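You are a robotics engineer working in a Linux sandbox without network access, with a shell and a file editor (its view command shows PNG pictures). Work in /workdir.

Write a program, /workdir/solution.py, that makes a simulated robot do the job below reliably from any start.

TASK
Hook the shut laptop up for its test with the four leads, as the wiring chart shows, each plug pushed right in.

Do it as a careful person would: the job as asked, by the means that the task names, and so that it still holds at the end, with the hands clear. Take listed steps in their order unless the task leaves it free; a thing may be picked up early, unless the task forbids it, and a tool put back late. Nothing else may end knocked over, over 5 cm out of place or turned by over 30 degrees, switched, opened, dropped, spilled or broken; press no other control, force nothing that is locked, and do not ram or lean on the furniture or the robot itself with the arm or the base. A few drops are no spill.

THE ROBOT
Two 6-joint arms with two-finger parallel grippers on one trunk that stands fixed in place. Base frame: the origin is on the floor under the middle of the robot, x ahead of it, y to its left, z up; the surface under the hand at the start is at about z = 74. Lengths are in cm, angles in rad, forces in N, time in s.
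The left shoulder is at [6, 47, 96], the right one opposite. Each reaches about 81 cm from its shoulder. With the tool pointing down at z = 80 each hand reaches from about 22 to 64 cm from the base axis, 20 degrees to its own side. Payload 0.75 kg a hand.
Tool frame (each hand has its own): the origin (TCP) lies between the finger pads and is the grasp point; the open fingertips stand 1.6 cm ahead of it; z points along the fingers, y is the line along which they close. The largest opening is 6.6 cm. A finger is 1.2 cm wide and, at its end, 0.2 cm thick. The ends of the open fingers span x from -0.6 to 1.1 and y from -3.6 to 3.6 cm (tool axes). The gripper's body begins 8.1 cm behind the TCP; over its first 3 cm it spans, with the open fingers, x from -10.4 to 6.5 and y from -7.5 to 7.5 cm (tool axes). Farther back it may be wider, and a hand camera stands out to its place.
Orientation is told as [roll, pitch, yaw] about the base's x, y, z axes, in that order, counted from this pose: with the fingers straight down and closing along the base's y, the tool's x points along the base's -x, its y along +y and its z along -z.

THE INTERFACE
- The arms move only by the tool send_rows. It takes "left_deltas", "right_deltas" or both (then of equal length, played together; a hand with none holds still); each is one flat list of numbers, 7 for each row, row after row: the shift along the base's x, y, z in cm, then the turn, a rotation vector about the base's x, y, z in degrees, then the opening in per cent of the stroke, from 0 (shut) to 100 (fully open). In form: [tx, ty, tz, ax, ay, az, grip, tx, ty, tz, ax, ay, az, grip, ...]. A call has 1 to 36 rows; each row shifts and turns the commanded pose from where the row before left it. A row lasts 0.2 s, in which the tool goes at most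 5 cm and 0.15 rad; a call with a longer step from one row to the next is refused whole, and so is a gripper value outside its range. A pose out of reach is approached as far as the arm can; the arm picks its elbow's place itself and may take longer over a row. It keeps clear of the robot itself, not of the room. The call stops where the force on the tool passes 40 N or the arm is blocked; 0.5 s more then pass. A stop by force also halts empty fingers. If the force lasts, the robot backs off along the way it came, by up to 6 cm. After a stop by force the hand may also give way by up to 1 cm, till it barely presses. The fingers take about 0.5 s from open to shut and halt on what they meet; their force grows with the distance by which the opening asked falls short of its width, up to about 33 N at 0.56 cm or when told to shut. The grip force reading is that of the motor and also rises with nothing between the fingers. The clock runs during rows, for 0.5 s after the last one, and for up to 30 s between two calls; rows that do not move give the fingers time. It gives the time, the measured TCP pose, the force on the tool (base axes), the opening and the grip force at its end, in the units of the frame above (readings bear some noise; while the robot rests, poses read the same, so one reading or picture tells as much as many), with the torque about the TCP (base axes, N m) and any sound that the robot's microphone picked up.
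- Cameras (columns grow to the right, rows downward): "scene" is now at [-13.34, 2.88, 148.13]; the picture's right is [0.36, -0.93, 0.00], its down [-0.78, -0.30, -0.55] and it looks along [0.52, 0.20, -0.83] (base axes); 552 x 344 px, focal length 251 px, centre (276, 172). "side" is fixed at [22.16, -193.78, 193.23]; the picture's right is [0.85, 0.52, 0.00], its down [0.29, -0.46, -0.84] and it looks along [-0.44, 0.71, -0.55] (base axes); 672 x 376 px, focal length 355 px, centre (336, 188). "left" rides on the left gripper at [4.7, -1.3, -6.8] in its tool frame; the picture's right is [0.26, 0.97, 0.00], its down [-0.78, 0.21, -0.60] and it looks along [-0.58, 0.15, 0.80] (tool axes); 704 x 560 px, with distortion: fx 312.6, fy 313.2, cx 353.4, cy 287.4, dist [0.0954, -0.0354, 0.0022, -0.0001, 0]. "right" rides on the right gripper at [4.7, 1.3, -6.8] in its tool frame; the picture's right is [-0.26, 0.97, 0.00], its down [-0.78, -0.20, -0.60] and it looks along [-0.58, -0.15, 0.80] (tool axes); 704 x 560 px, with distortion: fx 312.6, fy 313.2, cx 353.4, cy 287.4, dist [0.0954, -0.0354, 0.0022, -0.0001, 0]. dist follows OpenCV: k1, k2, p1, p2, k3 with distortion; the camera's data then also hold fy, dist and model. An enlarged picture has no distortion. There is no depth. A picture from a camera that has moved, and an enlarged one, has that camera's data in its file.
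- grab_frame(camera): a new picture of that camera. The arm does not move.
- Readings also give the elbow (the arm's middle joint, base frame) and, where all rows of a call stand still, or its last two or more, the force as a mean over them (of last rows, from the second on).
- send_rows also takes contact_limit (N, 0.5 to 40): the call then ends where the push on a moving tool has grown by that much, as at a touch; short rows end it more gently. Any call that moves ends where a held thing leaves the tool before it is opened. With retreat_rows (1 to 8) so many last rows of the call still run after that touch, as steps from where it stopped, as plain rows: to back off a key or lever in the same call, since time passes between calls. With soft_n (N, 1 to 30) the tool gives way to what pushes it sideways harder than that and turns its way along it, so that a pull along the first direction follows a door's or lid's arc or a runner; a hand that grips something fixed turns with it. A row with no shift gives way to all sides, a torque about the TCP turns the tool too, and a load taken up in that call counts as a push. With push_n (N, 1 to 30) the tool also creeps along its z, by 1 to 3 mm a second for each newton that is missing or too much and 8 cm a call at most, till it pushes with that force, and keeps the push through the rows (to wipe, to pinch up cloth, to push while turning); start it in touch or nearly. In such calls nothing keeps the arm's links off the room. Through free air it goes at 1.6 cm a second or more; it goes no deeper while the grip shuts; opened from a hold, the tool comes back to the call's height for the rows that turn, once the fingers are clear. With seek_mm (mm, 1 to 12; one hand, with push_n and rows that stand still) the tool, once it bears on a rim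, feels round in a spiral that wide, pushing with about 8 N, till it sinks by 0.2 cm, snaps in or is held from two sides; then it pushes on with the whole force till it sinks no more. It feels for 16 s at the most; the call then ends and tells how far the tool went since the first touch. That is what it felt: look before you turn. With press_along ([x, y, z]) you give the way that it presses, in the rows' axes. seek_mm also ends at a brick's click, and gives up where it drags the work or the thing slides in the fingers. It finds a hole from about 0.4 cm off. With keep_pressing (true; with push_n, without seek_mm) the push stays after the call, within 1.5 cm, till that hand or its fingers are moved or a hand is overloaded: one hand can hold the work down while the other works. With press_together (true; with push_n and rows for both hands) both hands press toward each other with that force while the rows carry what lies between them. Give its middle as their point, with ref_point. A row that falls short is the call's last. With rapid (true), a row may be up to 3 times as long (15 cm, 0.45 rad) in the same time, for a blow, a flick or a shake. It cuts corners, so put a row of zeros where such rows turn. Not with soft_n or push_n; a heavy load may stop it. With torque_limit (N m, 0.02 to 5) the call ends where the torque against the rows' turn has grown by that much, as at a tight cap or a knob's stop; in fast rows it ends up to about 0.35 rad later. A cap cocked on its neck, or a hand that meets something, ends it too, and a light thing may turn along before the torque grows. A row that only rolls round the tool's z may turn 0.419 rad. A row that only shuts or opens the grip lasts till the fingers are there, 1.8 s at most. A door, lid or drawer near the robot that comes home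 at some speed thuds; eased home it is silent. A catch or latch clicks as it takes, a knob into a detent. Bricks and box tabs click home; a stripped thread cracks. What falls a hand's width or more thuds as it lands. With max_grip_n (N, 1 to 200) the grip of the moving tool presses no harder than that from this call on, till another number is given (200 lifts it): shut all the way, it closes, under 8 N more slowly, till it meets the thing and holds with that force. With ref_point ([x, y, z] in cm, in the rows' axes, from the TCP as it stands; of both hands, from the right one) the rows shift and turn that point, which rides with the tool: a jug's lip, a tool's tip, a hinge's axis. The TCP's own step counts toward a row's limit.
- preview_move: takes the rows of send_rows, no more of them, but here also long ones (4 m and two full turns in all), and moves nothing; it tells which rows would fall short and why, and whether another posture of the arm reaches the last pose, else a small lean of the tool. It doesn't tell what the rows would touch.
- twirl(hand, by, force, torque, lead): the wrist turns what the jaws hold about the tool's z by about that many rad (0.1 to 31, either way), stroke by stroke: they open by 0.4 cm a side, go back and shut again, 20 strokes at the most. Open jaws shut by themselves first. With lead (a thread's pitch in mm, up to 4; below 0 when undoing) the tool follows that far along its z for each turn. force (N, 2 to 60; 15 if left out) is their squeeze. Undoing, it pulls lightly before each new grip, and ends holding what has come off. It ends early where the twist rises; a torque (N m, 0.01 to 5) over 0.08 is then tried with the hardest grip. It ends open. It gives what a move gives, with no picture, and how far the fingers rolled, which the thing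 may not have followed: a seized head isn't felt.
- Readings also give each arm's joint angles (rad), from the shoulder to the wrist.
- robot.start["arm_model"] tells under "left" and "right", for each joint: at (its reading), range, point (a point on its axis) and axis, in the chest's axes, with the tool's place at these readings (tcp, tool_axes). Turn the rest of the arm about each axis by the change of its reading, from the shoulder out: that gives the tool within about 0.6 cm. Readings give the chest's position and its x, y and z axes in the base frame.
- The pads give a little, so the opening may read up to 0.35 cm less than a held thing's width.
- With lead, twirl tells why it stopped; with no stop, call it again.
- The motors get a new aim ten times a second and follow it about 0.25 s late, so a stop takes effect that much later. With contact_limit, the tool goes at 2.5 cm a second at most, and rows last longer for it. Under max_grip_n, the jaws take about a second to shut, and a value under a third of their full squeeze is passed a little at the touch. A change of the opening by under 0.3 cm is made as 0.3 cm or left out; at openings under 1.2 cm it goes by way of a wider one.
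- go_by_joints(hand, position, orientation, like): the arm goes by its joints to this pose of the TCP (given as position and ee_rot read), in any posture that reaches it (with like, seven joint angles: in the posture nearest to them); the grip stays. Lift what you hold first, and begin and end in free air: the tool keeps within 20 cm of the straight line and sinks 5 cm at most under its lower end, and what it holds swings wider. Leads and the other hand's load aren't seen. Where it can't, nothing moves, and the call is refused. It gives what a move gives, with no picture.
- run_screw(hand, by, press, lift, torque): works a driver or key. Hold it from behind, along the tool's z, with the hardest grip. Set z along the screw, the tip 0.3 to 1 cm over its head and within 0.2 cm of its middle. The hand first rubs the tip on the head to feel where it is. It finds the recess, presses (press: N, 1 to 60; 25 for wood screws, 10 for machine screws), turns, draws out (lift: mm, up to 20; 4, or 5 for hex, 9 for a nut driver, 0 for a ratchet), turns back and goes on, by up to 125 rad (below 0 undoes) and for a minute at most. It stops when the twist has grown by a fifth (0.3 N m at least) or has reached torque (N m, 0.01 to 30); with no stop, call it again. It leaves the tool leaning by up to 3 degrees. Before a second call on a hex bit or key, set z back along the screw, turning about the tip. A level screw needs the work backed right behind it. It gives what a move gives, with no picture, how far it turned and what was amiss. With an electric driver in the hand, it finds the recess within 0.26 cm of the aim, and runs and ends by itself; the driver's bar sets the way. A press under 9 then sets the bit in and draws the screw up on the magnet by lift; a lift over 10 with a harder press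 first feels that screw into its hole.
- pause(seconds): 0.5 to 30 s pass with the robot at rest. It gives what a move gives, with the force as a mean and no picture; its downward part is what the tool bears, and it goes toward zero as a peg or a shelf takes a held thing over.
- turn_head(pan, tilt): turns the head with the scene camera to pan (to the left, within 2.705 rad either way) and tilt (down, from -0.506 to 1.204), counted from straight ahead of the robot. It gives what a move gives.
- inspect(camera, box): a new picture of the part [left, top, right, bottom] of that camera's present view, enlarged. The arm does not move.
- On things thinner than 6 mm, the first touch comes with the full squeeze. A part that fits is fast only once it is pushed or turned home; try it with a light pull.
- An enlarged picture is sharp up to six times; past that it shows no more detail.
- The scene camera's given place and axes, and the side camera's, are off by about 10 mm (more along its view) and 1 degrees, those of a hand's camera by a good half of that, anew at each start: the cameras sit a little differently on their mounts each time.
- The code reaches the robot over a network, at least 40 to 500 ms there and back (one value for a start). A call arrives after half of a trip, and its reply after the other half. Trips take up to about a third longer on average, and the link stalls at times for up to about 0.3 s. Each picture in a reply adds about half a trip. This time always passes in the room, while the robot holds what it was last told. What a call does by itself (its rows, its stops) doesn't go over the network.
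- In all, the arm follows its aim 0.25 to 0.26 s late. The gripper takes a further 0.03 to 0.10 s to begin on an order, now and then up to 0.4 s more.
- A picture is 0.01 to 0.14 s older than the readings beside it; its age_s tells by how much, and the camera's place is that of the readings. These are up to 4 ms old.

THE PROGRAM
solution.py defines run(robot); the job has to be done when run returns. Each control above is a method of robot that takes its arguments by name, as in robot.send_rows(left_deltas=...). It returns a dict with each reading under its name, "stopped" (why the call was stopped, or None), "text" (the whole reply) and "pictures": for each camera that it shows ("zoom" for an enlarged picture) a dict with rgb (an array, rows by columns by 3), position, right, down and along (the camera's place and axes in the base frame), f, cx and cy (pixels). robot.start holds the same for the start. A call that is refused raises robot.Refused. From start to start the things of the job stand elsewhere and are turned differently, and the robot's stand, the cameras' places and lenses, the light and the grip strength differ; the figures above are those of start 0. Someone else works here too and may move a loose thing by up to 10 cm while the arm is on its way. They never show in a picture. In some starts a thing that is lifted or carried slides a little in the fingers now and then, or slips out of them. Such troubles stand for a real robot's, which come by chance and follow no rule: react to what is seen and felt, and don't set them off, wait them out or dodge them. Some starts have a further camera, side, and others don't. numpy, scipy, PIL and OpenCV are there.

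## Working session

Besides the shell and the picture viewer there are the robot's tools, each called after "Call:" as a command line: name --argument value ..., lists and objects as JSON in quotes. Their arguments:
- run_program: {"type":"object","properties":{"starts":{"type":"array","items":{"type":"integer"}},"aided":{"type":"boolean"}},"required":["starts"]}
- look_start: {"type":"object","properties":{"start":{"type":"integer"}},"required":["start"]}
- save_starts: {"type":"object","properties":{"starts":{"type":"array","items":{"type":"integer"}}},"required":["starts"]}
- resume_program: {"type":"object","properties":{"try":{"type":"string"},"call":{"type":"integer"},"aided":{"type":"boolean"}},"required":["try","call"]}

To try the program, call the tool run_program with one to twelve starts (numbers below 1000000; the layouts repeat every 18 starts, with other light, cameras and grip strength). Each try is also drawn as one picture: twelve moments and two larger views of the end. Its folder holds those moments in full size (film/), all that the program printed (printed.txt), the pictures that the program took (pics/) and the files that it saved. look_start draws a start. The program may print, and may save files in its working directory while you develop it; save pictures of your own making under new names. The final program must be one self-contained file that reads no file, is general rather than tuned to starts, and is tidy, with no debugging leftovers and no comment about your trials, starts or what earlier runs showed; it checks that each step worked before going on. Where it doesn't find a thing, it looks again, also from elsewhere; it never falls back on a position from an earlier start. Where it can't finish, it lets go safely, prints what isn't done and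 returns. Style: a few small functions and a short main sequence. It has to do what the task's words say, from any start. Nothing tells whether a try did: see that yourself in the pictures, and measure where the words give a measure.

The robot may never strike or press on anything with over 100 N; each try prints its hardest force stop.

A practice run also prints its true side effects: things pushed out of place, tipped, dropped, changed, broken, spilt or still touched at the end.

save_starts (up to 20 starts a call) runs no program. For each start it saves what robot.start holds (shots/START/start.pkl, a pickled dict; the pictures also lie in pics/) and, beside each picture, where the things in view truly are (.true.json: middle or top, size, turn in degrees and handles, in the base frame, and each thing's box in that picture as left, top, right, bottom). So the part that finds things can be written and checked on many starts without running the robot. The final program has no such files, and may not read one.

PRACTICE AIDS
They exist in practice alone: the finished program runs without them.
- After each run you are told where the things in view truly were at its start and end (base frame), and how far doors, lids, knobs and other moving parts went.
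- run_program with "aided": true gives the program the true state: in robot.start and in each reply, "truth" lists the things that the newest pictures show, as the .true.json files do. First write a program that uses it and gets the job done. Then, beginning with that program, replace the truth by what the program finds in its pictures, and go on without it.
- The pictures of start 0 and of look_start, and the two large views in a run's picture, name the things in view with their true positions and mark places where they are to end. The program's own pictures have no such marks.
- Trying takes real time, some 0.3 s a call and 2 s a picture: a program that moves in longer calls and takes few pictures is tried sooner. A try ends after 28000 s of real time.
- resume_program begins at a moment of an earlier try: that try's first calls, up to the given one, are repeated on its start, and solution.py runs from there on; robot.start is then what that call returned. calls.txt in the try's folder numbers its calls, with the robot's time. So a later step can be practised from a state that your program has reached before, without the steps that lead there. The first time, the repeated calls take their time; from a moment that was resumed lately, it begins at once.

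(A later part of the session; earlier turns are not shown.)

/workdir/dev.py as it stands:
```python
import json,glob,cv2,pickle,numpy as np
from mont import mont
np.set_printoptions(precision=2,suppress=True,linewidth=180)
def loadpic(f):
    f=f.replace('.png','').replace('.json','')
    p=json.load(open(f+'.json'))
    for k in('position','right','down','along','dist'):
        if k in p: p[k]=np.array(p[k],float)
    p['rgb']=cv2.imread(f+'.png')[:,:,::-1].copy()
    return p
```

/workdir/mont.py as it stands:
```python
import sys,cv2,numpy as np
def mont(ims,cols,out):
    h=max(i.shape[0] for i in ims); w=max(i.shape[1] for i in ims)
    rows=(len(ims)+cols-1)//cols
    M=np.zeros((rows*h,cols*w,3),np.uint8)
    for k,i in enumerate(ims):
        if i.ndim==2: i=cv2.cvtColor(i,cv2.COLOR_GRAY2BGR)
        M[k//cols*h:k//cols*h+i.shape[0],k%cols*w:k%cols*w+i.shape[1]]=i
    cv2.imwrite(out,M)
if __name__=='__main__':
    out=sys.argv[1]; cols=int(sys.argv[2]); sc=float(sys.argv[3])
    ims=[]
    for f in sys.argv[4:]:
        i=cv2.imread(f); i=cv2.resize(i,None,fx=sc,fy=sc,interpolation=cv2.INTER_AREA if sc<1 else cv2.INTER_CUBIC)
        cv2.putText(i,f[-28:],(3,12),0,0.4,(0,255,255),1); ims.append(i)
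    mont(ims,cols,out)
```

```bash
cd /workdir && cat src/06_skills.py src/09_main.py exp/hooks.py build.py
```

```text
# ---------------------------------------------------------------- choosing a hand and a grasp

ROOM = 1.3
CARRY_Z = 6.5
HOME = 0.13


def grasp(lead, lean):
    """The tool's pose in the plug's frame: fingers on its sides, the camera over its cable."""
    pose = tool_pose((0, 0, 0), lean * DEG)
    pose[:3, 3] = np.array([-2.05, 0, 0.17 - lead.height / 2]) - pose[:3, :3] @ (0.68, 0, 1.7)
    return pose


def grasps(lead):
    """The grasps that serve to plug in, the best first."""
    return [grasp(lead, lean) for lean in (18, 24, 12, 30)]


def best_way(hands, lead, poses, choices):
    """The hand and grasp that suit all these poses of a plug best, and how well."""
    best = -1.0, None, None
    for (rank, choice), hand in itertools.product(enumerate(choices), hands):
        ease = min(hand.ease(pose @ choice, lead.width + ROOM) for pose in poses)
        if ease > 0 and ease * 0.9 ** rank > best[0]:
            best = ease * 0.9 ** rank, hand, choice
    return best


def relay_place(hand, hands, socket):
    """A free place on the board to which hand can bring its plug, and from which it can be plugged in."""
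    lead, choices = socket.lead, grasps(socket.lead)
    ways = [(other, choice) for choice in choices[:2] for other in hands
            if other.ease(socket.pose @ choice, lead.width) > 0]

    def cost(place):
        return 3 * hand.bench.clutter_at(place) + 0.1 * norm(gap(place, socket.pose)[:2]) + abs(heading(place))

    places = [level((x, y, lead.height / 2), angle * DEG)
              for x in (-8, -10, -12) for y in range(-20, 21, 2) for angle in (0, -30, 30)]
    for least in (0.1, 0.0):
        for place in sorted(places, key=cost):
            if hand.ease(place @ inv(hand.held), lead.width + ROOM) > least and any(
                    other.ease(place @ choice, lead.width + ROOM) > least for other, choice in ways):
                return place
    raise Trouble(f"no hand can bring the {lead.name} plug to {socket.name}")


# ---------------------------------------------------------------- handling a plug

def hover(hand, lead, pose, choice):
    """Go over the plug that lies near pose, and see where it is."""
    hand.grip = 100 * (lead.width + ROOM) / STROKE
    hand.travel(raised(pose @ choice, 11), raised(pose @ choice, 6))
    pose = hand.spot(lead, pose, spread(0.4, 0.4, 0.15, 0.03, 0.05, 0.1), hand.locate(), search=4)
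    return come_closer(hand, lead, pose, raised(pose @ choice, 3))


def come_closer(hand, lead, pose, goal):
    hand.go(goal, 0.15)
    return hand.spot(lead, pose, spread(0.2, 0.2, 0.12, 0.03, 0.03, 0.04), hand.locate())


def pick(hand, lead, pose, choice):
    """Grip the plug over which the hand hovers."""
    for height, within in ((1.4, 0.25), (0, 0.15)):
        for _ in range(3):
            if norm(gap(raised(pose @ choice, height), hand.tool)[:3]) > within:
                pose = come_closer(hand, lead, pose, raised(pose @ choice, height))
    note("pick", g6(gap(pose @ choice, hand.tool)))
    hand.lead, hand.held = lead, inv(hand.tool) @ pose
    hand.held[1, 3] = 0
    hand.set_opening(0)
    hand.held_plug()
    note("held", hand.opening, g6(gap(choice @ hand.held, np.eye(4))))


def carry(hand, goal):
    """Bring the plug over goal, around the laptop's corner."""
    start, hold = hand.tool @ hand.held, inv(hand.held)
    start, goal = (level((*pose[:2, 3], CARRY_Z), heading(pose)) for pose in (start, goal))
    front, back = sorted((start, goal), key=lambda pose: pose[0, 3])
    corner = level((front[0, 3], back[1, 3], CARRY_Z), (heading(start) + heading(goal)) / 2)
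    round_about = min(abs(start[1, 3]), abs(goal[1, 3])) < 18 and hand.ease(corner @ hold, 0) > 0
    hand.travel(*(pose @ hold for pose in ([start, corner, goal] if round_about else [start, goal])))
    hand.held_plug()


def let_go(hand):
    hand.set_opening(hand.lead.width + 1.0)
    hand.lead = None


def put_down(hand, place):
    carry(hand, place)
    for height in (1.5, 0.4, 0.05):
        hand.go(raised(place, height) @ inv(hand.held), 0.2, speed=5)
        hand.held_plug()
    let_go(hand)


def before(socket, distance):
    """The plug's pose with its tip that far before the socket's mouth."""
    return socket.pose @ frame((-socket.lead.tip - distance, 0, 0))


def line_up(hand, socket):
    """Bring the tip to just before the socket's mouth."""
    tip = frame((socket.lead.tip, 0, 0))
    for distance in (1.8, 0.9) + (0.4,) * 7:
        hand.go(before(socket, distance) @ inv(hand.held), 0.1 if distance < 1 else 0.4, speed=5)
        miss = gap(socket.pose, hand.held_plug() @ tip)
        note("line", g6(miss))
        if distance < 0.5 and norm(miss[1:3]) < 0.09 and norm(miss[3:]) < 1.5 * DEG:
            return


def push_home(hand, socket):
    """Push harder step by step, till the plug's body meets the socket or its tip proves to be caught."""
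    tip, forward = socket.lead.tip, hand.bench.board[:3, 0]
    out = gap(socket.pose, hand.tool @ hand.held)[0]
    for depth, force in ((tip - 0.25, 0), (0.4, 3), (0, 8), (0, 14), (0, 20), (0, 26), (0, 30), (0, 33)):
        if depth and depth > out:
            continue
        hand.press(hand.told(socket.pose @ frame((-depth, 0, 0)) @ inv(hand.held)), force * forward)
        snapped, met = "snap" in str(hand.reply.get("heard")), out < HOME
        miss = gap(socket.pose, hand.held_plug())
        out = miss[0]
        note("push", force, g6(miss), hand.reply.get(hand.side + "_mean force"), heard(hand))
        if out < HOME and (snapped or met and force > 15) or out > tip - 0.2 and force > 10:
            break
    hand.press(hand.pose, 3 * forward)
    return out < HOME


def release(hand, socket):
    """Let go of the plug in socket, and see that it stays home."""
    pose = hand.tool @ hand.held
    hand.set_opening(socket.lead.width + 1.0)
    hand.held = inv(hand.tool) @ pose
    try:
        miss = gap(socket.pose, hand.see_plug(spread(0.2, 0.15, 0.15, 0.02, 0.03, 0.02)))
    finally:
        hand.lead = None
    note("released", g6(miss))
    if miss[0] > HOME:
        raise Trouble(f"the plug came back out of {socket.name}")


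def back_off(hand, socket):
    """Draw the plug straight back till its tip is clear of socket."""
    pose = hand.tool @ hand.held
    hand.go(frame(X * (before(socket, 1.2)[0, 3] - pose[0, 3])) @ hand.tool, 0.4, speed=3)


def insert(hand, socket, started=False):
    """Plug the held plug into socket; started tells that its tip is in there already."""
    for _ in range(3):
        try:
            if not started:
                line_up(hand, socket)
            if push_home(hand, socket):
                return release(hand, socket)
        except Trouble as trouble:
            if not hand.lead:
                raise
            print(trouble)
        back_off(hand, socket)
        hand.held_plug()
        started = False
    raise Trouble(f"the plug does not go into {socket.name}")


# ---------------------------------------------------------------- the job

WIRING = ["19 V", "laptop POWER", "IN 2", "laptop VIDEO", "PORT 2", "laptop NETWORK", "DATA", "laptop DATA"]


def clear(hand):
    """Lay down what the hand still holds, and park it."""
    try:
        if hand.lead and hand.opening > 0.6:
            pose = hand.tool @ hand.held
            put_down(hand, level((min(pose[0, 3], -9 if abs(pose[1, 3]) < 18 else 0), pose[1, 3], hand.lead.height / 2)))
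    except Trouble as trouble:
        print(trouble)
    if hand.lead:
        let_go(hand)
    hand.park()


def seat(hands, socket, pose):
    """Look closely at the plug that sticks in socket, and push it home if it is not."""
    _, hand, choice = best_way(hands, socket.lead, [socket.pose], grasps(socket.lead))
    try:
        pose = hover(hand, socket.lead, pose, choice)
        note("seat", g6(gap(socket.pose, pose)))
        if gap(socket.pose, pose)[0] > HOME:
            pick(hand, socket.lead, pose, choice)
            insert(hand, socket, started=True)
    finally:
        clear(hand)


def fetch_and_plug(hands, socket):
    """One go at filling socket. False if the plug has only been passed on to where a hand can use it."""
    lead = socket.lead
    poses = hands[0].bench.loose_plugs(lead)
    note("loose", [(p[:3, 3].round(1).tolist(), round(heading(p) / DEG)) for p in poses])
    if not poses:
        raise Trouble(f"no loose {lead.name} plug is to be seen")
    pose = max(poses, key=lambda pose: pose[0, 3])
    ease, hand, choice = best_way(hands, lead, [pose, socket.pose], grasps(lead))
    if not hand:
        ease, hand, choice = best_way(hands, lead, [pose], grasps(lead))
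    if not hand:
        raise Trouble(f"no hand reaches the {lead.name} plug")
    note("way", hand.side, "%.2f" % ease, np.arccos(-choice[2, 2]) / DEG)
    try:
        pick(hand, lead, hover(hand, lead, pose, choice), choice)
        if hand.ease(socket.pose @ inv(hand.held), lead.width) < -0.03:
            put_down(hand, relay_place(hand, hands, socket))
            return False
        carry(hand, before(socket, 2.3))
        insert(hand, socket)
        return True
    finally:
        clear(hand)


def connect(bench, hands, socket):
    for _ in range(6):
        note("==", socket.name)
        try:
            bench.look()
            pose = bench.plug_in(socket)
            if pose is not None:
                seat(hands, socket, pose)
            if pose is not None or fetch_and_plug(hands, socket):
                return bench.plugged.append(socket)
        except Trouble as trouble:
            print(trouble)


def run(robot):
    bench = Bench(robot)
    hands = [Hand(robot, side, bench) for side in ("left", "right")]
    for hand in hands:
        hand.park()
    bench.look()
    for hand in hands:
        hand.calibrate()
        hand.park()
    sockets = [SOCKETS[name] for name in WIRING]
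    for socket in sockets:
        connect(bench, hands, socket)
    bench.look()
    for socket in sockets:
        bench.plug_in(socket)
    print("not done:", [socket.name for socket in sockets if socket not in bench.plugged])
import pickle,time,os
np.set_printoptions(precision=2,suppress=True,linewidth=200)
NT=[0];SAVE=[True]
def note_step(h,goal,before,target,way):
    if STEPS: _print('[%d]'%NT[0],h.side,'miss',g6(gap(goal,h.pose)),'want',((target-before)*1000).round(),'err',((h.angles-target)*1000).round(),'sag',(h.lag[:,0]*1000).round(),'band',(h.lag[:,1]*1000).round(),file=STEPS,flush=True)
def trace(tag,view,seen,solids,others,hand=None,guess=None,spread=None):
    NT[0]+=1;pose,match=seen[:2]
    if not SAVE[0]: return
    if hand:
        cam=inv(hand.mount);j=gap(inv(pose)@cam,inv(guess)@cam)
        if match<.6 or norm(j[:3])>.3: note('   locate %.2f sd %.2f jump'%(match,spread[:3,:3].trace()**.5),g6(j))
    if tag=='plug' and match<.7: note('   plug match %.2f'%match)
    if 0:
        pickle.dump(dict(jpg=cv2.imencode('.jpg',view.rgb,[1,98])[1],f=view.f,centre=view.centre,pose=pose,guess=guess,spread=spread,match=match,mount=hand.mount,opening=hand.opening,lead=hand.lead and LEADS.index(hand.lead),held=hand.held,told=hand.pose,angles=hand.angles,board=hand.overview.board,side=hand.side,plugged=[s.name for s in getattr(hand.overview,'plugged',[])]),open('f%03d.pkl'%NT[0],'wb'))
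    im=(255*(view.rgb[:,:,::-1]/255.)**.7).astype(np.uint8).copy()
    edges=visible_edges(view,pose,solids,others)
    if len(edges):
        _,off,cl=find_steps(view,pose,edges,3)
        for (u,v),o,c in zip(view.pixels(apply(pose,edges[:,:3])),off,cl):
            cv2.circle(im,(int(round(u)),int(round(v))),1,(0,255,0) if abs(o)<2 and c>.15 else (0,0,255),-1)
    if view.size[1]>400: im=im[::-1,::-1].copy()
    cv2.putText(im,'%d %s %.2f'%(NT[0],tag,match),(5,18),0,.6,(0,255,255),2)
    cv2.imwrite('t%03d_%s.jpg'%(NT[0],tag),im)
def g6(g): return '[%5.2f %5.2f %5.2f|%4.1f %4.1f %4.1f]'%(*g[:3],*(g[3:]/DEG))

TRUTH=[[]]
class Spy:
    def __init__(s,r): s.r=r;s.start=r.start;s.Refused=r.Refused
    def __getattr__(s,n):
        f=getattr(s.r,n)
        def g(**k):
            r=f(**k)
            if r.get('pictures') and r.get('truth'): TRUTH[0]=r['truth']
            return r
        return g
LOG=open('log.txt','w') if SAVE[0] and os.path.basename(os.getcwd())!='workdir' else None
STEPS=LOG and open("steps.txt","w")
_print=print
def note(*a):
    if LOG: _print('[%d]'%NT[0],*a,file=LOG,flush=True)
def print(*a):
    _print(*a);note('!!',*a)
def heard(h): return {k:v for k,v in h.reply.items() if not k.startswith(('left','right','chest','head','t','stopped','pict'))}
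import glob,sys
s=''.join(open(f).read() for f in sorted(glob.glob('/workdir/src/*.py')))
for f in sys.argv[1:]: s+='\n\n'+open(f).read()
open('/workdir/solution.py','w').write(s)
```

```bash
cd /workdir && ls runs | tail -20 && cat runs/016_start0/log.txt | head -220
```

```text
004_start5
004_start6
004_start8
004_start9
005_start11
006_start11
007_start11
008_start11
009_start11
010_start11
011_start11
012_start11
013_start11
014_start0
014_start11
014_start5
015_start5
016_start0
016_start11
016_start3
[1] board [42.33  9.67 75.61] 0.005450953251986541
[3]    locate 0.97 sd 2.60 jump [ 1.54 -0.04  0.85| 1.6  0.7  2.9]
[5]    locate 0.96 sd 2.70 jump [ 0.74  0.45  0.91| 1.6 -1.8  3.1]
[5] == 19 V
[8] socket 19 V 0.19 [ 0.22 -0.01 -0.00|-0.0 -0.2  0.6]
[18] loose [([-8.9, 14.9, 0.6], -89), ([-13.8, 14.9, 0.6], -90)]
[18] way left 0.23 17.999999999999986
[19]    locate 0.84 sd 0.59 jump [ 0.22  0.33 -0.19| 0.5  0.6 -0.2]
[28] pick [ 0.01  0.10 -0.11|-0.0 -0.2  0.7]
[30] held 1.2 [-0.19  0.04 -0.15| 0.1  0.1  0.5]
[34] line [ 2.15  0.17 -0.03| 0.1  0.5  0.5]
[36] line [ 1.08  0.00 -0.03| 0.1  0.0  0.2]
[38] line [ 0.53  0.01 -0.00| 0.2 -0.0  0.1]
[40] push 0 [ 0.82  0.00  0.05| 0.3 -0.1 -0.3] [-3.51, -0.61, 1.71] {}
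[42] push 3 [ 0.54  0.00  0.05| 0.2  0.1 -0.1] [-6.45, -0.25, 2.35] {}
[44] push 8 [ 0.08  0.03  0.05| 0.3 -0.5 -0.2] [-10.82, -0.24, 0.88] {}
[46] push 14 [-0.11 -0.00  0.03| 0.1 -0.1  0.0] [-8.11, 0.14, -3.45] {'heard': 'snap'}
[48] released [-0.08 -0.02  0.07|-0.0 -0.1  0.0]
[48] == laptop POWER
[51] socket laptop POWER 0.16 [ 0.85 -0.00  0.00|-0.0 -0.2 -0.0]
[59] loose [([-13.8, 14.9, 0.6], -90)]
[59] way left 0.25 17.999999999999986
[67] pick [ 0.08  0.04  0.02|-0.2  0.2 -0.4]
[69] held 1.2 [-0.07  0.02  0.03|-0.2 -0.5 -0.1]
[73] line [ 1.88  0.02 -0.10| 0.2  0.3  0.2]
[75] line [ 0.94  0.02  0.01| 0.1 -0.1 -0.1]
[77] line [ 0.50  0.01  0.01|-0.0  0.1  0.1]
[79] push 0 [ 0.88  0.01  0.08| 0.1 -0.3 -0.3] [-3.75, 2.94, 3.92] {}
[81] push 3 [ 0.63 -0.00  0.06|-0.3  0.1  0.1] [-8.05, 3.81, 4.8] {}
[83] push 8 [ 0.47  0.01  0.05|-0.4 -0.2  0.1] [-14.6, 5.88, 6.05] {}
[85] push 14 [ 0.40  0.02  0.06|-0.4 -0.3  0.4] [-17.89, 4.4, 4.09] {}
[87] push 20 [ 0.31  0.03  0.06|-0.2 -0.2 -0.1] [-22.38, 3.05, 2.36] {}
[89] push 26 [-0.14  0.03  0.05| 0.1  0.2 -0.0] [-22.29, 0.34, -4.65] {'heard': 'snap'}
[91] released [-0.13  0.03  0.09| 0.2  0.2 -0.1]
[91] == IN 2
[94] socket IN 2 0.27 [ 0.02  0.01 -0.01|-0.0 -0.2 -0.3]
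[101] loose [([-8.8, -15.0, 0.5], 89), ([-13.8, -15.0, 0.5], 90)]
[101] way right 0.25 17.999999999999986
[102]    locate 0.86 sd 0.53 jump [ 0.40 -0.36  0.06|-0.0 -0.3 -0.1]
[109] pick [ 0.06 -0.03 -0.04| 0.2 -0.0  0.0]
[111] held 1.88 [-0.04 -0.02  0.04| 0.0 -0.4  0.3]
[115] line [ 1.95 -0.05  0.05|-0.3 -0.1 -0.5]
[117] line [ 0.97 -0.03 -0.15|-0.2 -0.5  0.1]
[119] line [ 0.46  0.02  0.02|-0.1 -0.4  0.0]
[121] push 0 [ 0.81  0.06 -0.00| 0.1 -0.1 -0.0] [-4.08, -0.65, 2.0] {}
[123] push 3 [ 0.67  0.04 -0.01| 0.4 -0.5  0.1] [-8.72, -1.38, 3.59] {}
[125] push 8 [ 0.48  0.02 -0.00| 0.2 -0.2  0.0] [-15.79, -2.95, 5.82] {}
[127] push 14 [ 0.15  0.01 -0.01| 0.3 -0.0 -0.1] [-20.28, -3.47, 5.34] {}
[129] push 20 [-0.04  0.01 -0.01| 0.1  0.1 -0.1] [-20.83, -1.69, -2.9] {}
[131] push 26 [-0.04  0.00 -0.02|-0.0  0.1 -0.1] [-23.5, -1.92, -3.65] {}
[133] released [ 0.00 -0.00 -0.04| 0.0 -0.3 -0.2]
[133] == laptop VIDEO
[136] socket laptop VIDEO 0.23 [ 0.79  0.00 -0.00| 0.0 -0.2  0.0]
[141] loose [([-13.8, -15.0, 0.6], 91)]
[141] way right 0.25 17.999999999999986
[149] pick [ 0.03 -0.11 -0.03| 0.2  0.2 -0.1]
[151] held 1.88 [-0.12 -0.02  0.04| 0.3 -0.5 -0.1]
[155] line [ 1.85 -0.05  0.03|-0.2  0.1  0.3]
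[157] line [ 0.90  0.07 -0.02| 0.1 -0.1 -0.1]
[159] line [ 0.48  0.13  0.05| 0.2  0.3  0.1]
[161] line [ 0.48  0.02  0.07| 0.1  0.2 -0.3]
[163] push 0 [ 0.90  0.02  0.00| 0.0  1.0 -0.2] [-3.05, -4.58, 0.9] {}
[165] push 3 [ 0.80 -0.07 -0.01|-0.0 -0.2 -0.1] [-7.6, -6.66, 3.16] {}
[167] push 8 [ 0.67 -0.02 -0.02| 0.5 -0.4 -0.6] [-13.46, -6.98, 4.28] {}
[169] push 14 [ 0.63 -0.02 -0.03| 0.3 -0.1 -0.3] [-17.73, -6.13, 5.64] {}
[171] push 20 [ 0.46  0.00 -0.04| 0.5 -0.0 -0.5] [-23.42, -9.17, 3.37] {}
[171] !! the right arm was stopped: stopped in row 4 (right hand): the arm was blocked; the commanded pose is now the measured one
[175] line [ 1.66  0.20  0.24| 0.2 -0.2  0.3]
[177] line [ 1.03  0.20  0.22| 0.3 -0.4 -0.1]
[179] line [ 0.44 -0.04 -0.01|-0.0  0.0 -0.0]
[181] push 0 [ 0.90 -0.08 -0.03| 0.1 -0.2 -0.1] [-3.41, -5.28, 1.0] {'stops so far': 1}
[183] push 3 [ 0.85 -0.12 -0.02| 0.2 -0.2 -0.2] [-7.94, -7.6, 3.15] {'stops so far': 1}
[185] push 8 [ 0.83 -0.11 -0.01| 0.7 -0.3 -0.6] [-16.4, -10.53, 4.94] {'stops so far': 1}
[187] push 14 [ 0.83 -0.11 -0.01| 0.8 -0.4 -0.4] [-20.32, -9.0, 5.6] {'stops so far': 1}
[191] line [ 1.79 -0.03 -0.08|-0.2 -0.1  0.1]
[193] line [ 0.80 -0.00 -0.03|-0.2  0.0  0.2]
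[195] line [ 0.39  0.11  0.06| 0.2 -0.1  0.1]
[197] line [ 0.41  0.04  0.04| 0.0  0.1  0.3]
[199] push 0 [ 0.85 -0.07 -0.01| 0.3 -0.1 -0.2] [-3.53, -5.03, 1.49] {'stops so far': 1}
[201] push 3 [ 0.84 -0.11 -0.01| 0.5 -0.2 -0.4] [-8.91, -7.98, 3.21] {'stops so far': 1}
[203] push 8 [ 0.83 -0.11 -0.01| 0.6 -0.3 -0.5] [-16.63, -11.67, 6.07] {'stops so far': 1}
[205] push 14 [ 0.82 -0.09 -0.01| 0.9 -0.4 -0.7] [-22.22, -12.66, 5.36] {'stops so far': 1}
[215] !! the plug does not go into laptop VIDEO
[215] == laptop VIDEO
[218] socket laptop VIDEO 0.22 [ 0.77 -0.00 -0.00| 0.0 -0.2 -0.0]
[223] loose [([-9.0, -8.3, 0.5], 6)]
[223] way left 0.25 17.999999999999986
[231] pick [-0.00 -0.05 -0.10| 0.3  0.0 -0.0]
[233] held 1.88 [-0.05  0.02 -0.06| 0.2 -0.3 -0.0]
[237] line [ 1.70  0.28 -0.28| 0.5  0.3  0.2]
[239] line [ 0.91 -0.00 -0.07| 0.3 -0.3  0.0]
[241] line [ 0.40 -0.01 -0.14| 0.1 -0.1 -0.1]
[243] line [ 0.39  0.13 -0.09| 0.2  0.1  0.2]
[245] line [ 0.42  0.01  0.05| 0.0 -0.1  0.2]
[247] push 0 [ 0.80 -0.05  0.06| 0.0  1.6 -0.3] [-2.88, 3.29, 1.3] {'stops so far': 1}
[249] push 3 [ 0.73  0.02  0.01|-0.4  0.0 -0.3] [-6.35, 4.23, 2.22] {'stops so far': 1}
[251] push 8 [ 0.67  0.03 -0.01|-0.4 -0.1  0.3] [-13.68, 7.81, 4.58] {'stops so far': 1}
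[253] push 14 [ 0.61  0.02 -0.01|-0.4 -0.1  0.3] [-19.17, 7.73, 5.08] {'stops so far': 1}
[255] push 20 [ 0.44  0.02 -0.02|-0.2 -0.1  0.1] [-22.9, 6.73, 4.07] {'stops so far': 1}
[255] !! the left arm was stopped: stopped in row 5 (left hand): the arm was blocked; the commanded pose is now the measured one
[257]    plug match 0.22
[258]    plug match 0.46
[265] !! the left arm was stopped: stopped in row 3 (left hand): the force on the tool passed its limit at 40 N (the readings are from after the stop); the commanded pose is now the measured one
[265] == laptop VIDEO
[268] socket laptop VIDEO 0.21 [ 0.35 -0.00 -0.00|-0.0 -0.1  0.2]
[273] loose [([-8.8, -7.8, 0.6], 5)]
[273] way left 0.25 17.999999999999986
[280]    locate 0.77 sd 0.23 jump [ 0.59  0.04 -0.36| 0.5 -0.6  0.1]
[281]    plug match 0.59
[284]    plug match 0.63
[284] pick [-0.05 -0.06  0.09|-0.3 -0.1 -0.2]
[286]    plug match 0.36
[287]    plug match 0.41
[288] held 1.88 [ 0.05 -0.10 -0.02| 0.5 -0.6  1.0]
[290]    plug match 0.51
[291]    plug match 0.60
[293]    plug match 0.64
[293] line [ 1.70  0.07  0.14|-0.1  0.4  0.7]
[295]    plug match 0.65
[295] line [ 0.90 -0.03  0.09| 0.0 -0.1 -0.2]
[297]    plug match 0.63
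[297] line [ 0.38  0.41 -0.36| 0.9  1.7  0.0]
[299]    plug match 0.55
[300]    plug match 0.65
[300] line [ 0.43  0.05 -0.15|-0.3  3.2  0.1]
[302]    plug match 0.67
[302] line [ 0.58  0.01  0.32|-0.2  0.2  0.3]
[304]    plug match 0.65
[304] line [ 0.49  0.01  0.08|-0.2  0.2  0.1]
[306]    plug match 0.67
[306] push 0 [ 1.41  0.18  0.18|-0.1 -0.4  0.7] [-5.29, 3.78, 1.33] {'stops so far': '3, the hardest at 40 N'}
[308]    plug match 0.68
[308] push 3 [ 1.21  0.35  0.22|-0.3 -0.3  1.1] [-7.1, 3.92, 1.6] {'stops so far': '3, the hardest at 40 N'}
[310]    plug match 0.67
[310] push 8 [ 0.68  0.29  0.25|-0.3 -0.2  0.7] [-11.87, 3.3, 1.6] {'stops so far': '3, the hardest at 40 N'}
[312]    plug match 0.66
[312] push 14 [ 0.67  0.30  0.25|-0.4 -0.1  0.8] [-15.18, 0.78, -3.51] {'stops so far': '3, the hardest at 40 N'}
[314]    plug match 0.66
[314] push 20 [ 0.62  0.32  0.25|-0.2 -0.1  0.5] [-19.06, -1.01, -2.94] {'stops so far': '3, the hardest at 40 N'}
[314] !! the left arm was stopped: stopped in row 4 (left hand): the arm was blocked; the commanded pose is now the measured one
[315]    locate 0.90 sd 0.23 jump [-0.59  0.47  1.16| 0.3  2.6  0.6]
[316]    plug match 0.62
[318]    plug match 0.63
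[318] line [ 1.88 -0.13 -0.07| 0.4 -0.3  0.0]
[320]    plug match 0.65
[320] line [ 0.90 -0.05  0.02|-0.2 -0.2  0.1]
[322]    plug match 0.66
[322] line [ 0.46  0.06  0.11| 0.2 -0.3  0.1]
[324]    plug match 0.69
[324] line [ 0.41  0.05  0.07| 0.1 -0.1 -0.2]
[326]    plug match 0.69
[326] push 0 [ 0.67  0.06  0.13|-0.1 -0.2 -0.3] [-2.12, 3.63, 0.73] {'stops so far': '4, the hardest at 40 N'}
[328]    plug match 0.69
[328] push 3 [ 0.29 -0.08  0.16|-0.2  0.1 -0.2] [-2.43, -0.87, -2.11] {'stops so far': '4, the hardest at 40 N'}
[330]    plug match 0.65
[330] push 8 [ 0.24 -0.02  0.12|-0.3 -0.0 -0.1] [-9.8, 5.04, -2.71] {'stops so far': '4, the hardest at 40 N'}
[332]    plug match 0.69
[332] push 14 [ 0.20  0.01  0.15|-0.2 -0.2 -0.3] [-14.0, 3.79, -3.29] {'stops so far': '4, the hardest at 40 N'}
[334] push 20 [ 0.10  0.07  0.27| 0.0  0.2 -0.2] [-15.99, -4.47, -3.76] {'stops so far': '4, the hardest at 40 N'}
[336]    plug match 0.43
[337] push 26 [-0.58  0.12  0.20| 0.3 -1.3  1.4] [-17.98, -3.19, -3.14] {'stops so far': '4, the hardest at 40 N'}
[339]    plug match 0.00
[340]    plug match 0.27
[341]    plug match 0.28
[341] !! the red video plug is not where it was expected
[341] == laptop VIDEO
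[344] socket laptop VIDEO 0.18 [ 0.10 -0.00  0.00| 0.0  0.1  0.0]
[348] loose [([-4.5, -5.3, 0.5], 32)]
[348] way left 0.15 29.99999999999999
[349]    locate 0.58 sd 0.23 jump [-0.04 -0.06  0.04| 0.5 -0.4  0.4]
[356] pick [ 0.09  0.09 -0.05| 0.5  0.0 -0.3]
[358] held 1.88 [ 0.07  0.04 -0.01| 0.5 -0.2 -0.3]
[360]    plug match 0.68
[362] line [ 1.76  0.36 -0.18| 0.5  0.6 -0.1]
[364] line [ 0.85  0.01  0.03| 0.3 -0.2 -0.2]
[366] line [ 0.33 -0.06  0.07|-0.2 -0.1 -0.1]
[368] line [ 0.37  0.07 -0.01|-0.3 -0.1  0.1]
[370] push 0 [ 0.61 -0.03 -0.09| 0.1 -0.0 -0.3] [-1.04, 2.16, 0.05] {'stops so far': '4, the hardest at 40 N'}
[372] push 3 [ 0.14 -0.18 -0.16|-0.1  0.4 -0.6] [-4.09, 3.21, 1.42] {'stops so far': '4, the hardest at 40 N'}
[374] push 8 [ 0.12  0.00 -0.08| 0.1 -0.0 -0.2] [-9.12, 3.65, 2.54] {'stops so far': '4, the hardest at 40 N'}
[376] push 14 [ 0.21 -0.02 -0.18|-0.3 -0.4 -0.1] [-12.47, 2.13, -0.34] {'stops so far': '4, the hardest at 40 N'}
[378] push 20 [ 0.20  0.04 -0.21| 0.1 -0.5 -0.5] [-18.08, -0.21, 3.97] {'stops so far': '4, the hardest at 40 N'}
[378] !! the left arm was stopped: stopped in row 5 (left hand): the arm was blocked; the commanded pose is now the measured one
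[382] line [ 1.70  0.00 -0.10| 0.2 -0.2 -0.2]
[384] line [ 0.99  0.04 -0.04| 0.0 -0.2  0.2]
[386] line [ 0.37  0.08  0.00|-0.2 -0.1  0.3]
[388] push 0 [ 0.52  0.00  0.17|-0.3 -0.1  0.2] [-1.77, 3.39, 0.95] {'stops so far': '5, the hardest at 40 N'}
[390] push 3 [-0.03 -0.31 -0.01|-0.1  0.1 -0.6] [-0.03, -2.41, -2.72] {'stops so far': '5, the hardest at 40 N'}
[392] push 8 [-0.02 -0.24 -0.04|-0.0 -0.1 -0.4] [-8.59, 5.31, 1.56] {'stops so far': '5, the hardest at 40 N'}
[394] push 14 [-0.02 -0.15 -0.02|-0.2 -0.4 -0.2] [-14.13, 5.81, 2.65] {'stops so far': '5, the hardest at 40 N'}
[396] push 20 [-0.04 -0.09 -0.01| 0.2 -0.2 -0.9] [-18.72, 1.69, 1.53] {'stops so far': '5, the hardest at 40 N'}
[398]    plug match 0.26
[399]    plug match 0.28
[400]    plug match 0.30
[400] !! the red video plug is not where it was expected
[400] == laptop VIDEO
[403] socket laptop VIDEO 0.17 [-0.07  0.00 -0.00| 0.0 -0.1 -0.2]
[407] loose [([-4.1, -5.7, 0.6], 30)]
[407] way left 0.08 29.99999999999999
[408]    locate 0.53 sd 0.23 jump [ 0.09  0.04 -0.06| 0.1 -0.5 -0.1]
[419] pick [ 0.02 -0.14 -0.02|-0.1 -0.4 -0.3]
[421]    plug match 0.55
[422] held 1.88 [-0.19  0.03  0.07|-0.5 -0.5  0.2]
[424]    plug match 0.70
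[426] line [ 1.82 -0.09  0.34|-0.2 -1.6 -0.3]
[428] line [ 0.92  0.01  0.01| 0.0 -0.4  0.1]
[430] line [ 0.50 -0.36  0.74|-0.7 -0.6 -0.2]
[432] line [ 0.26  0.05  0.13|-0.2 -0.2  0.3]
[434] line [ 0.35  0.04 -0.02|-0.2 -0.2 -0.1]
[436] push 0 [ 0.59 -0.08  0.05| 0.0 -0.2 -0.1] [-1.48, 3.39, 0.58] {'stops so far': '5, the hardest at 40 N'}
[438] push 3 [-0.01 -0.34 -0.05|-0.1  0.2 -0.5] [-3.71, 2.41, 0.11] {'stops so far': '5, the hardest at 40 N'}
[440] push 8 [-0.00 -0.15  0.04|-0.2 -0.2 -0.1] [-8.93, 5.34, 1.93] {'stops so far': '5, the hardest at 40 N'}
[442] push 14 [-0.00 -0.12  0.03| 0.1 -0.3 -0.4] [-12.63, 2.92, -0.45] {'stops so far': '5, the hardest at 40 N'}
[444] push 20 [-0.01 -0.10 -0.00| 0.2 -0.2 -0.3] [-17.76, 1.78, -2.64] {'stops so far': '5, the hardest at 40 N'}
[446]    plug match 0.01
[447]    plug match 0.16
[448]    plug match 0.20
[448] !! the red video plug is not where it was expected
[448] == laptop VIDEO
[451] socket laptop VIDEO 0.17 [-0.08  0.00 -0.00| 0.0 -0.1 -0.2]
```

```bash
cd /workdir && cat t15.py; cat t10.py; cat devlib.py; ls runs/016_start0 | head -20; head -50 runs/016_start0/calls.txt | cut -c1-250
```

```text
from devlib import *
C={0:(40.8,10),5:(45.4,-4.7),11:(45.8,-5)}
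for st,side,n,lean,F,res in [(11,'left','laptop NETWORK',24,26,'blocked'),(11,'left','laptop NETWORK',24,20,'ok'),(0,'right','laptop VIDEO',18,26,'blocked'),(0,'right','laptop VIDEO',18,20,'ok'),(0,'left','laptop VIDEO',18,26,'blocked'),(5,'left','19 V',18,31,'ok'),(5,'right','IN 2',18,26,'ok'),(5,'right','laptop NETWORK',18,26,'ok'),(11,'right','laptop VIDEO',18,31,'ok'),(11,'right','laptop VIDEO',18,35,'blocked')]:
    start=pickle.load(open(f'shots/{st}/start.pkl','rb'));ch=Chain(start,side);s=SOCKETS[n]
    g=level((*C[st],74.8))@s.pose@grasp(s.lead,lean);q,_=ch.posture(g);p,J=ch.forward(q);dq=F*X@J[:3]/STIFFNESS
    d=gap(ch.forward(q+dq)[0],p);print(st,side,n,F,res,(dq*1000).round(),g6(d),'%.2f'%norm(d[:3]))
import glob,pickle,json
for f in sorted(glob.glob('src/*.py')): exec(open(f).read())
def grip_pose(lead,lean):
    t=tool_pose((0,0,0),lean);a=t[:3,:3]@(0.68,0,1.7)
    t[:3,3]=np.array([-2.05,0,-lead.height/2+.17])-a
    return t
for st in range(18):
    start=pickle.load(open(f'shots/{st}/start.pkl','rb'))
    c=[t for t in json.load(open(f'shots/{st}/pics/000_scene.true.json'))['things'] if t['name']=='shut laptop'][0]['centre']
    B=frame((c[0]-6,c[1],74.8));C={h:Chain(start,h) for h in('left','right')}
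    o='%2d (%4.1f %5.1f)'%(st,c[0]-6,c[1])
    for lead,xs,y,so in((POWER,(-8.7,-13.7),15,('19 V','laptop POWER')),(NETWORK,(.7,-4.3),18.5,('PORT 2','laptop NETWORK')),(DATA,(.7,-4.3),-18.5,('DATA','laptop DATA')),(VIDEO,(-8.7,-13.7),-15,('IN 2','laptop VIDEO'))):
        G=grip_pose(lead,18*DEG);h,k=('left','right')[::int(np.sign(y))]
        m=lambda h,p:C[h].posture(B@p@G)[1]
        o+=' |'+' '.join('%4.1f'%m(h,frame((x,y,.6),turn(-np.sign(y)*Z*np.pi/2))) for x in xs)+' > '+' '.join('%4.1f'%m(h,SOCKETS[s].pose) for s in so)+' (%4.1f)'%m(k,SOCKETS[so[1]].pose)
    print(o)
import glob
for f in sorted(glob.glob('/workdir/src/*.py')): exec(open(f).read())
exec(open('/workdir/exp/hooks.py').read());SAVE[0]=False
from dev import *
def draw(view,pose,solids,others=(),im=None):
    if im is None: im=(255*(view.rgb[:,:,::-1]/255.)**.7).astype(np.uint8).copy()
    edges=visible_edges(view,pose,solids,others)
    if len(edges):
        _,off,cl=find_steps(view,pose,edges,3)
        for (u,v),o,c in zip(view.pixels(apply(pose,edges[:,:3])),off,cl):
            im[int(round(v)),int(round(u))]=(0,255,0) if abs(o)<2 and c>.15 else (0,0,255)
    return im
calls.txt
film
film.png
log.txt
pics
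printed.txt
solution.py
steps.txt
t001_board.jpg
t002_calibrate.jpg
t003_locate.jpg
t004_calibrate.jpg
t005_locate.jpg
t006_board.jpg
t007_zoom.jpg
t008_socket.jpg
t009_zoom.jpg
t010_found.jpg
t011_found.jpg
t012_zoom.jpg
1 2.3 s send_rows
2 8.7 s send_rows
3 10.0 s turn_head
4 10.1 s grab_frame
5 14.5 s send_rows
6 15.5 s send_rows
7 15.5 s grab_frame
8 16.0 s inspect
9 16.2 s grab_frame
10 20.1 s send_rows
11 27.5 s send_rows
12 28.5 s send_rows
13 28.6 s grab_frame
14 29.0 s inspect
15 29.1 s grab_frame
16 36.7 s send_rows
17 37.8 s turn_head
18 37.8 s grab_frame
19 38.8 s inspect
20 39.4 s inspect
21 40.2 s inspect
22 41.2 s inspect
23 46.8 s send_rows
24 47.9 s send_rows
25 48.0 s grab_frame
26 50.2 s send_rows
27 51.1 s send_rows
28 51.2 s grab_frame
29 52.7 s send_rows
30 53.7 s send_rows
31 54.6 s send_rows
32 55.6 s send_rows
33 55.7 s grab_frame
34 57.2 s send_rows
35 57.2 s grab_frame
36 58.5 s send_rows
37 58.6 s grab_frame
38 60.6 s send_rows
39 60.7 s grab_frame
40 61.0 s inspect
41 68.1 s send_rows
42 69.1 s send_rows
43 69.2 s grab_frame
44 69.8 s inspect
45 71.2 s send_rows
46 71.3 s grab_frame
47 71.5 s inspect
48 72.6 s send_rows
49 72.7 s grab_frame
50 73.0 s inspect
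```

```bash
cd /workdir && python3 t15.py; cat exp/e5.py; cat dev.py | head -40; grep -n -i "block\|stop" runs/016_start0/calls.txt | head; sed -n 215,260p runs/016_start0/calls.txt
```

```text
11 left laptop NETWORK 26 blocked [-142.   -8.  -16.  -63.  -12.   -0.] [ 7.97  5.09  1.48| 0.0 -3.8  6.6] 9.57
11 left laptop NETWORK 20 ok [-110.   -6.  -12.  -48.   -9.   -0.] [ 6.20  3.80  1.13|-0.0 -2.9  5.1] 7.35
0 right laptop VIDEO 26 blocked [-141.   -7.  -16.  -66.  -12.    0.] [ 7.99 -4.34  1.30| 0.1 -3.9 -6.4] 9.18
0 right laptop VIDEO 20 ok [-109.   -6.  -12.  -51.   -9.    0.] [ 6.20 -3.22  0.99| 0.1 -3.0 -4.9] 7.05
0 left laptop VIDEO 26 blocked [-130.   -8.  -19.  -61.  -12.   -0.] [ 6.96  3.73  1.30|-0.3 -3.6  5.5] 8.00
5 left 19 V 31 ok [-61. -18. -51. -29. -41.  -0.] [ 3.82  1.61  2.63|-1.7 -6.0  1.9] 4.91
5 right IN 2 26 ok [-10. -17. -49.  -5. -42.  -0.] [ 3.04 -0.16  2.42| 0.5 -6.2 -0.2] 3.89
5 right laptop NETWORK 26 ok [-130.   -9.  -20.  -61.  -16.   -0.] [ 7.00 -4.36  1.49| 0.3 -3.9 -5.6] 8.38
11 right laptop VIDEO 31 ok [-117.  -13.  -35.  -56.  -21.   -0.] [ 5.58 -3.18  1.89| 1.3 -4.2 -4.3] 6.69
11 right laptop VIDEO 35 blocked [-132.  -15.  -39.  -63.  -24.   -0.] [ 6.27 -3.65  2.15| 1.4 -4.8 -4.9] 7.57
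def run(robot):
    SAVE[0]=False
    ov=Overview(robot);h=Hand(robot,'left',ov);h.sweep([tool_pose((40,5,92),18*DEG)],15)
    goal=tool_pose((40,5,88),18*DEG);rng=np.random.default_rng(1)
    for _ in range(3): h.step_to(goal)
    rows=[]
    for k in range(36):
        g=moved(goal,np.r_[rng.normal(size=3)*(.15 if k<24 else .6),0,0,0]);h.step_to(g,5);a=h.angles;p=h.pose
        pos=np.array(h.reply['left_position'])
        c=[robot.grab_frame(camera='left')['pictures']['left']['position']] if k%6==0 else []
        h.read(robot.pause(seconds=.5));b=h.angles;p2=h.pose
        h.read(robot.pause(seconds=.5));c2=h.angles
        rows.append(np.r_[gap(g,p)[:3],gap(g,p2)[:3],gap(g,h.pose)[:3]])
        if abs(b-a).max()>.002 or abs(c2-b).max()>.002 or k<3: _print(k,((b-a)*1000).round(),((c2-b)*1000).round(),rows[-1],pos-p[:3,3])
    _print(np.array(rows).std(0),np.array(rows).mean(0))
import json,glob,cv2,pickle,numpy as np
from mont import mont
np.set_printoptions(precision=2,suppress=True,linewidth=180)
def loadpic(f):
    f=f.replace('.png','').replace('.json','')
    p=json.load(open(f+'.json'))
    for k in('position','right','down','along','dist'):
        if k in p: p[k]=np.array(p[k],float)
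    p['rgb']=cv2.imread(f+'.png')[:,:,::-1].copy()
    return p
215 229.1 s inspect
216 230.6 s send_rows
217 230.7 s grab_frame
218 231.0 s inspect
219 232.1 s send_rows
220 232.1 s grab_frame
221 232.4 s inspect
222 233.5 s send_rows
223 234.5 s send_rows
224 235.5 s send_rows
225 235.6 s grab_frame
226 235.9 s inspect
227 236.9 s send_rows
228 237.0 s grab_frame
229 237.3 s inspect
230 238.6 s send_rows
231 238.7 s grab_frame
232 239.0 s inspect
233 240.4 s send_rows
234 240.5 s grab_frame
235 240.8 s inspect
236 242.5 s send_rows
237 242.6 s grab_frame
238 242.9 s inspect
239 244.6 s send_rows
240 244.6 s grab_frame
241 244.9 s inspect
242 246.6 s send_rows
243 246.7 s grab_frame
244 247.0 s inspect
245 248.4 s send_rows
246 250.0 s send_rows
247 250.0 s grab_frame
248 250.3 s inspect
249 251.4 s send_rows
250 251.5 s grab_frame
251 251.8 s inspect
252 253.1 s send_rows
253 254.3 s send_rows
254 255.5 s send_rows
255 256.5 s send_rows
256 257.5 s send_rows
257 257.6 s grab_frame
258 257.9 s inspect
259 258.9 s send_rows
260 259.0 s grab_frame
```

```bash
cd /workdir && grep -h "==\|push\|released\|!!" runs/016_start11/log.txt | cut -c1-150 | head -90
```

```text
[5] == 19 V
[37] push 0 [ 0.76  0.02  0.05| 0.2  0.1 -0.0] [-4.98, 1.85, 2.61] {}
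[39] push 3 [ 0.58  0.03  0.05|-0.1 -0.5 -0.0] [-11.02, 2.53, 4.63] {}
[41] push 8 [ 0.38  0.04  0.04|-0.1 -0.7 -0.0] [-17.67, 3.49, 6.62] {}
[43] push 14 [ 0.30  0.03  0.05|-0.1 -0.7  0.1] [-23.62, 3.36, 5.28] {}
[45] push 20 [-0.13 -0.00  0.05| 0.1 -0.2  0.1] [-18.39, -0.13, -2.3] {'heard': 'snap'}
[47] released [-0.10 -0.00  0.07| 0.2 -0.4  0.3]
[47] == laptop POWER
[79] push 0 [ 0.89  0.30 -0.33| 0.5  0.0  0.1] [-3.38, 4.52, 0.61] {}
[81] push 3 [ 0.87  0.31 -0.33| 0.2 -0.4  0.2] [-6.51, 3.95, 0.08] {}
[83] push 8 [ 0.85  0.37 -0.30|-0.0 -0.5  0.3] [-14.55, 5.93, 3.82] {}
[85] push 14 [ 0.85  0.38 -0.30| 0.0 -0.5  0.1] [-20.45, 6.98, 3.76] {}
[97] push 0 [ 0.86  0.01  0.07|-0.2 -0.3 -0.1] [-3.1, 4.62, 0.32] {}
[99] push 3 [ 0.69  0.02  0.05|-0.3 -0.2 -0.1] [-6.6, 5.73, 1.08] {}
[101] push 8 [ 0.46  0.01  0.05|-0.5 -0.4  0.3] [-12.8, 7.77, 2.67] {}
[103] push 14 [ 0.38  0.01  0.05|-0.3 -0.3  0.2] [-14.32, 2.31, -0.57] {}
[105] push 20 [-0.07  0.01  0.03| 0.2 -0.0  0.0] [-17.86, 1.45, -3.86] {'heard': 'snap'}
[107] released [-0.06  0.03  0.02| 0.2 -0.1  0.2]
[107] == IN 2
[137] push 0 [ 0.84 -0.16  0.13|-0.0 -0.4 -0.1] [-3.85, 0.12, 1.24] {}
[139] push 3 [ 0.83 -0.14  0.25| 0.1 -0.9 -0.1] [-11.05, 0.85, 3.28] {}
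[141] push 8 [ 0.81 -0.13  0.32| 0.0 -1.3 -0.0] [-21.77, 0.0, 6.46] {}
[143] push 14 [ 0.82 -0.13  0.33| 0.3 -0.5 -0.2] [-28.87, 0.09, 8.38] {}
[155] push 0 [ 0.75  0.04  0.03|-0.0 -0.1  0.1] [-5.46, -0.21, 2.97] {}
[157] push 3 [ 0.61  0.04  0.02| 0.1 -0.2  0.1] [-10.98, -0.55, 5.67] {}
[159] push 8 [ 0.38  0.03  0.01|-0.1 -0.5 -0.0] [-18.15, 0.0, 5.66] {}
[161] push 14 [-0.05  0.02 -0.00| 0.3 -0.3  0.1] [-17.33, -0.56, 1.72] {'heard': 'snap'}
[163] released [-0.02  0.00 -0.03| 0.4 -0.7  0.1]
[163] == laptop VIDEO
[193] push 0 [ 0.86 -0.13  0.00| 0.0  0.0 -0.1] [-5.56, -3.69, 3.94] {}
[195] push 3 [ 0.84 -0.13  0.01| 0.4 -0.4 -0.2] [-11.07, -6.26, 6.53] {}
[197] push 8 [ 0.83 -0.11  0.01| 0.5 -0.5 -0.4] [-17.36, -7.11, 8.56] {}
[199] push 14 [-0.03 -0.00 -0.01| 0.1  0.4  0.0] [-15.88, -3.52, 2.77] {'heard': 'snap'}
[201] released [-0.03 -0.01 -0.01| 0.0  0.2  0.0]
[201] == PORT 2
[235] push 0 [ 1.10  0.01  0.09|-0.2  2.4 -0.4] [-3.74, 2.24, 0.33] {}
[237] push 3 [ 0.61  0.02  0.03|-0.2  0.5 -0.3] [-9.42, 4.74, 3.99] {}
[239] push 8 [ 0.19  0.01  0.00|-0.1 -0.3 -0.2] [-15.24, 5.91, 4.89] {}
[241] push 14 [-0.01 -0.00 -0.01|-0.0  0.2  0.2] [-15.85, 2.61, 1.91] {'heard': 'snap'}
[243] released [ 0.03  0.02 -0.03| 0.3 -0.2  0.4]
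[243] == laptop NETWORK
[275] push 0 [ 1.24 -0.24  0.31|-0.2 -0.6 -0.1] [-2.97, 5.51, 0.87] {}
[277] push 3 [ 0.88 -0.01  0.07|-0.4  1.8  0.1] [-5.82, 4.21, 0.86] {}
[279] push 8 [ 0.55 -0.00  0.02|-0.7  0.6  0.0] [-14.46, 10.72, 5.2] {}
[281] push 14 [ 0.20 -0.00 -0.01|-0.6  0.2  0.4] [-16.86, 6.65, 3.81] {}
[283] push 20 [-0.03  0.00 -0.01|-0.1  0.1  0.3] [-16.98, 0.24, 0.23] {}
[283] !! the left arm was stopped: stopped in row 5 (left hand): the arm was blocked; the commanded pose is now the measured one
[288] !! the left camera does not show the bench
[288] !! the left arm was stopped: stopped in row 3 (left hand): the force on the tool passed its limit at 40 N (the readings are from after the stop)
[288] == laptop NETWORK
[299] !! the yellow network plug is not where it was expected
[299] == laptop NETWORK
[307] !! the left camera does not show the bench
[307] == laptop NETWORK
[315] !! the left camera does not show the bench
[315] == laptop NETWORK
[326] !! the yellow network plug is not where it was expected
[326] == laptop NETWORK
[337] !! the yellow network plug is not where it was expected
[337] == DATA
[367] push 0 [ 0.79 -0.09  0.04| 0.1 -0.1 -0.2] [-5.77, -2.05, 2.81] {'stops so far': '2, the hardest at 40 N'}
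[369] push 3 [ 0.75 -0.10  0.05| 0.2 -0.5 -0.1] [-12.5, -3.36, 4.61] {'stops so far': '2, the hardest at 40 N'}
[371] push 8 [ 0.36 -0.03  0.03| 0.0 -0.9  0.1] [-17.2, -4.49, 5.56] {'stops so far': '2, the hardest at 40 N'}
[373] push 14 [ 0.36 -0.03  0.02| 0.1 -1.0  0.1] [-23.98, -5.15, 5.77] {'stops so far': '2, the hardest at 40 N'}
[375] push 20 [-0.07 -0.01 -0.02|-0.3 -0.5 -0.1] [-19.6, -2.05, -0.87] {'heard': 'snap', 'stops so far': '2, the hardest at 40 N'}
[377] released [-0.04 -0.00  0.03|-0.3 -0.8 -0.2]
[377] == laptop DATA
[404] !! the right camera does not show the bench
[412] !! the right arm was stopped: stopped in row 2 (right hand): the arm was blocked; the commanded pose is now the measured one
[420] !! the right arm was stopped: stopped in row 1 (right hand): the arm was blocked; the commanded pose is now the measured one
[425] !! the right camera does not show the bench
[425] !! the plug does not go into laptop DATA
[425] == laptop DATA
[440] !! the blue data plug is not where it was expected
[440] == laptop DATA
[455] !! the blue data plug is not where it was expected
[455] == laptop DATA
[475] !! the blue data plug is not where it was expected
[475] == laptop DATA
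[500] !! the blue data plug is not in the fingers
[500] == laptop DATA
[523] !! the blue data plug is not where it was expected
[540] !! not done: ['laptop NETWORK', 'laptop DATA']
```

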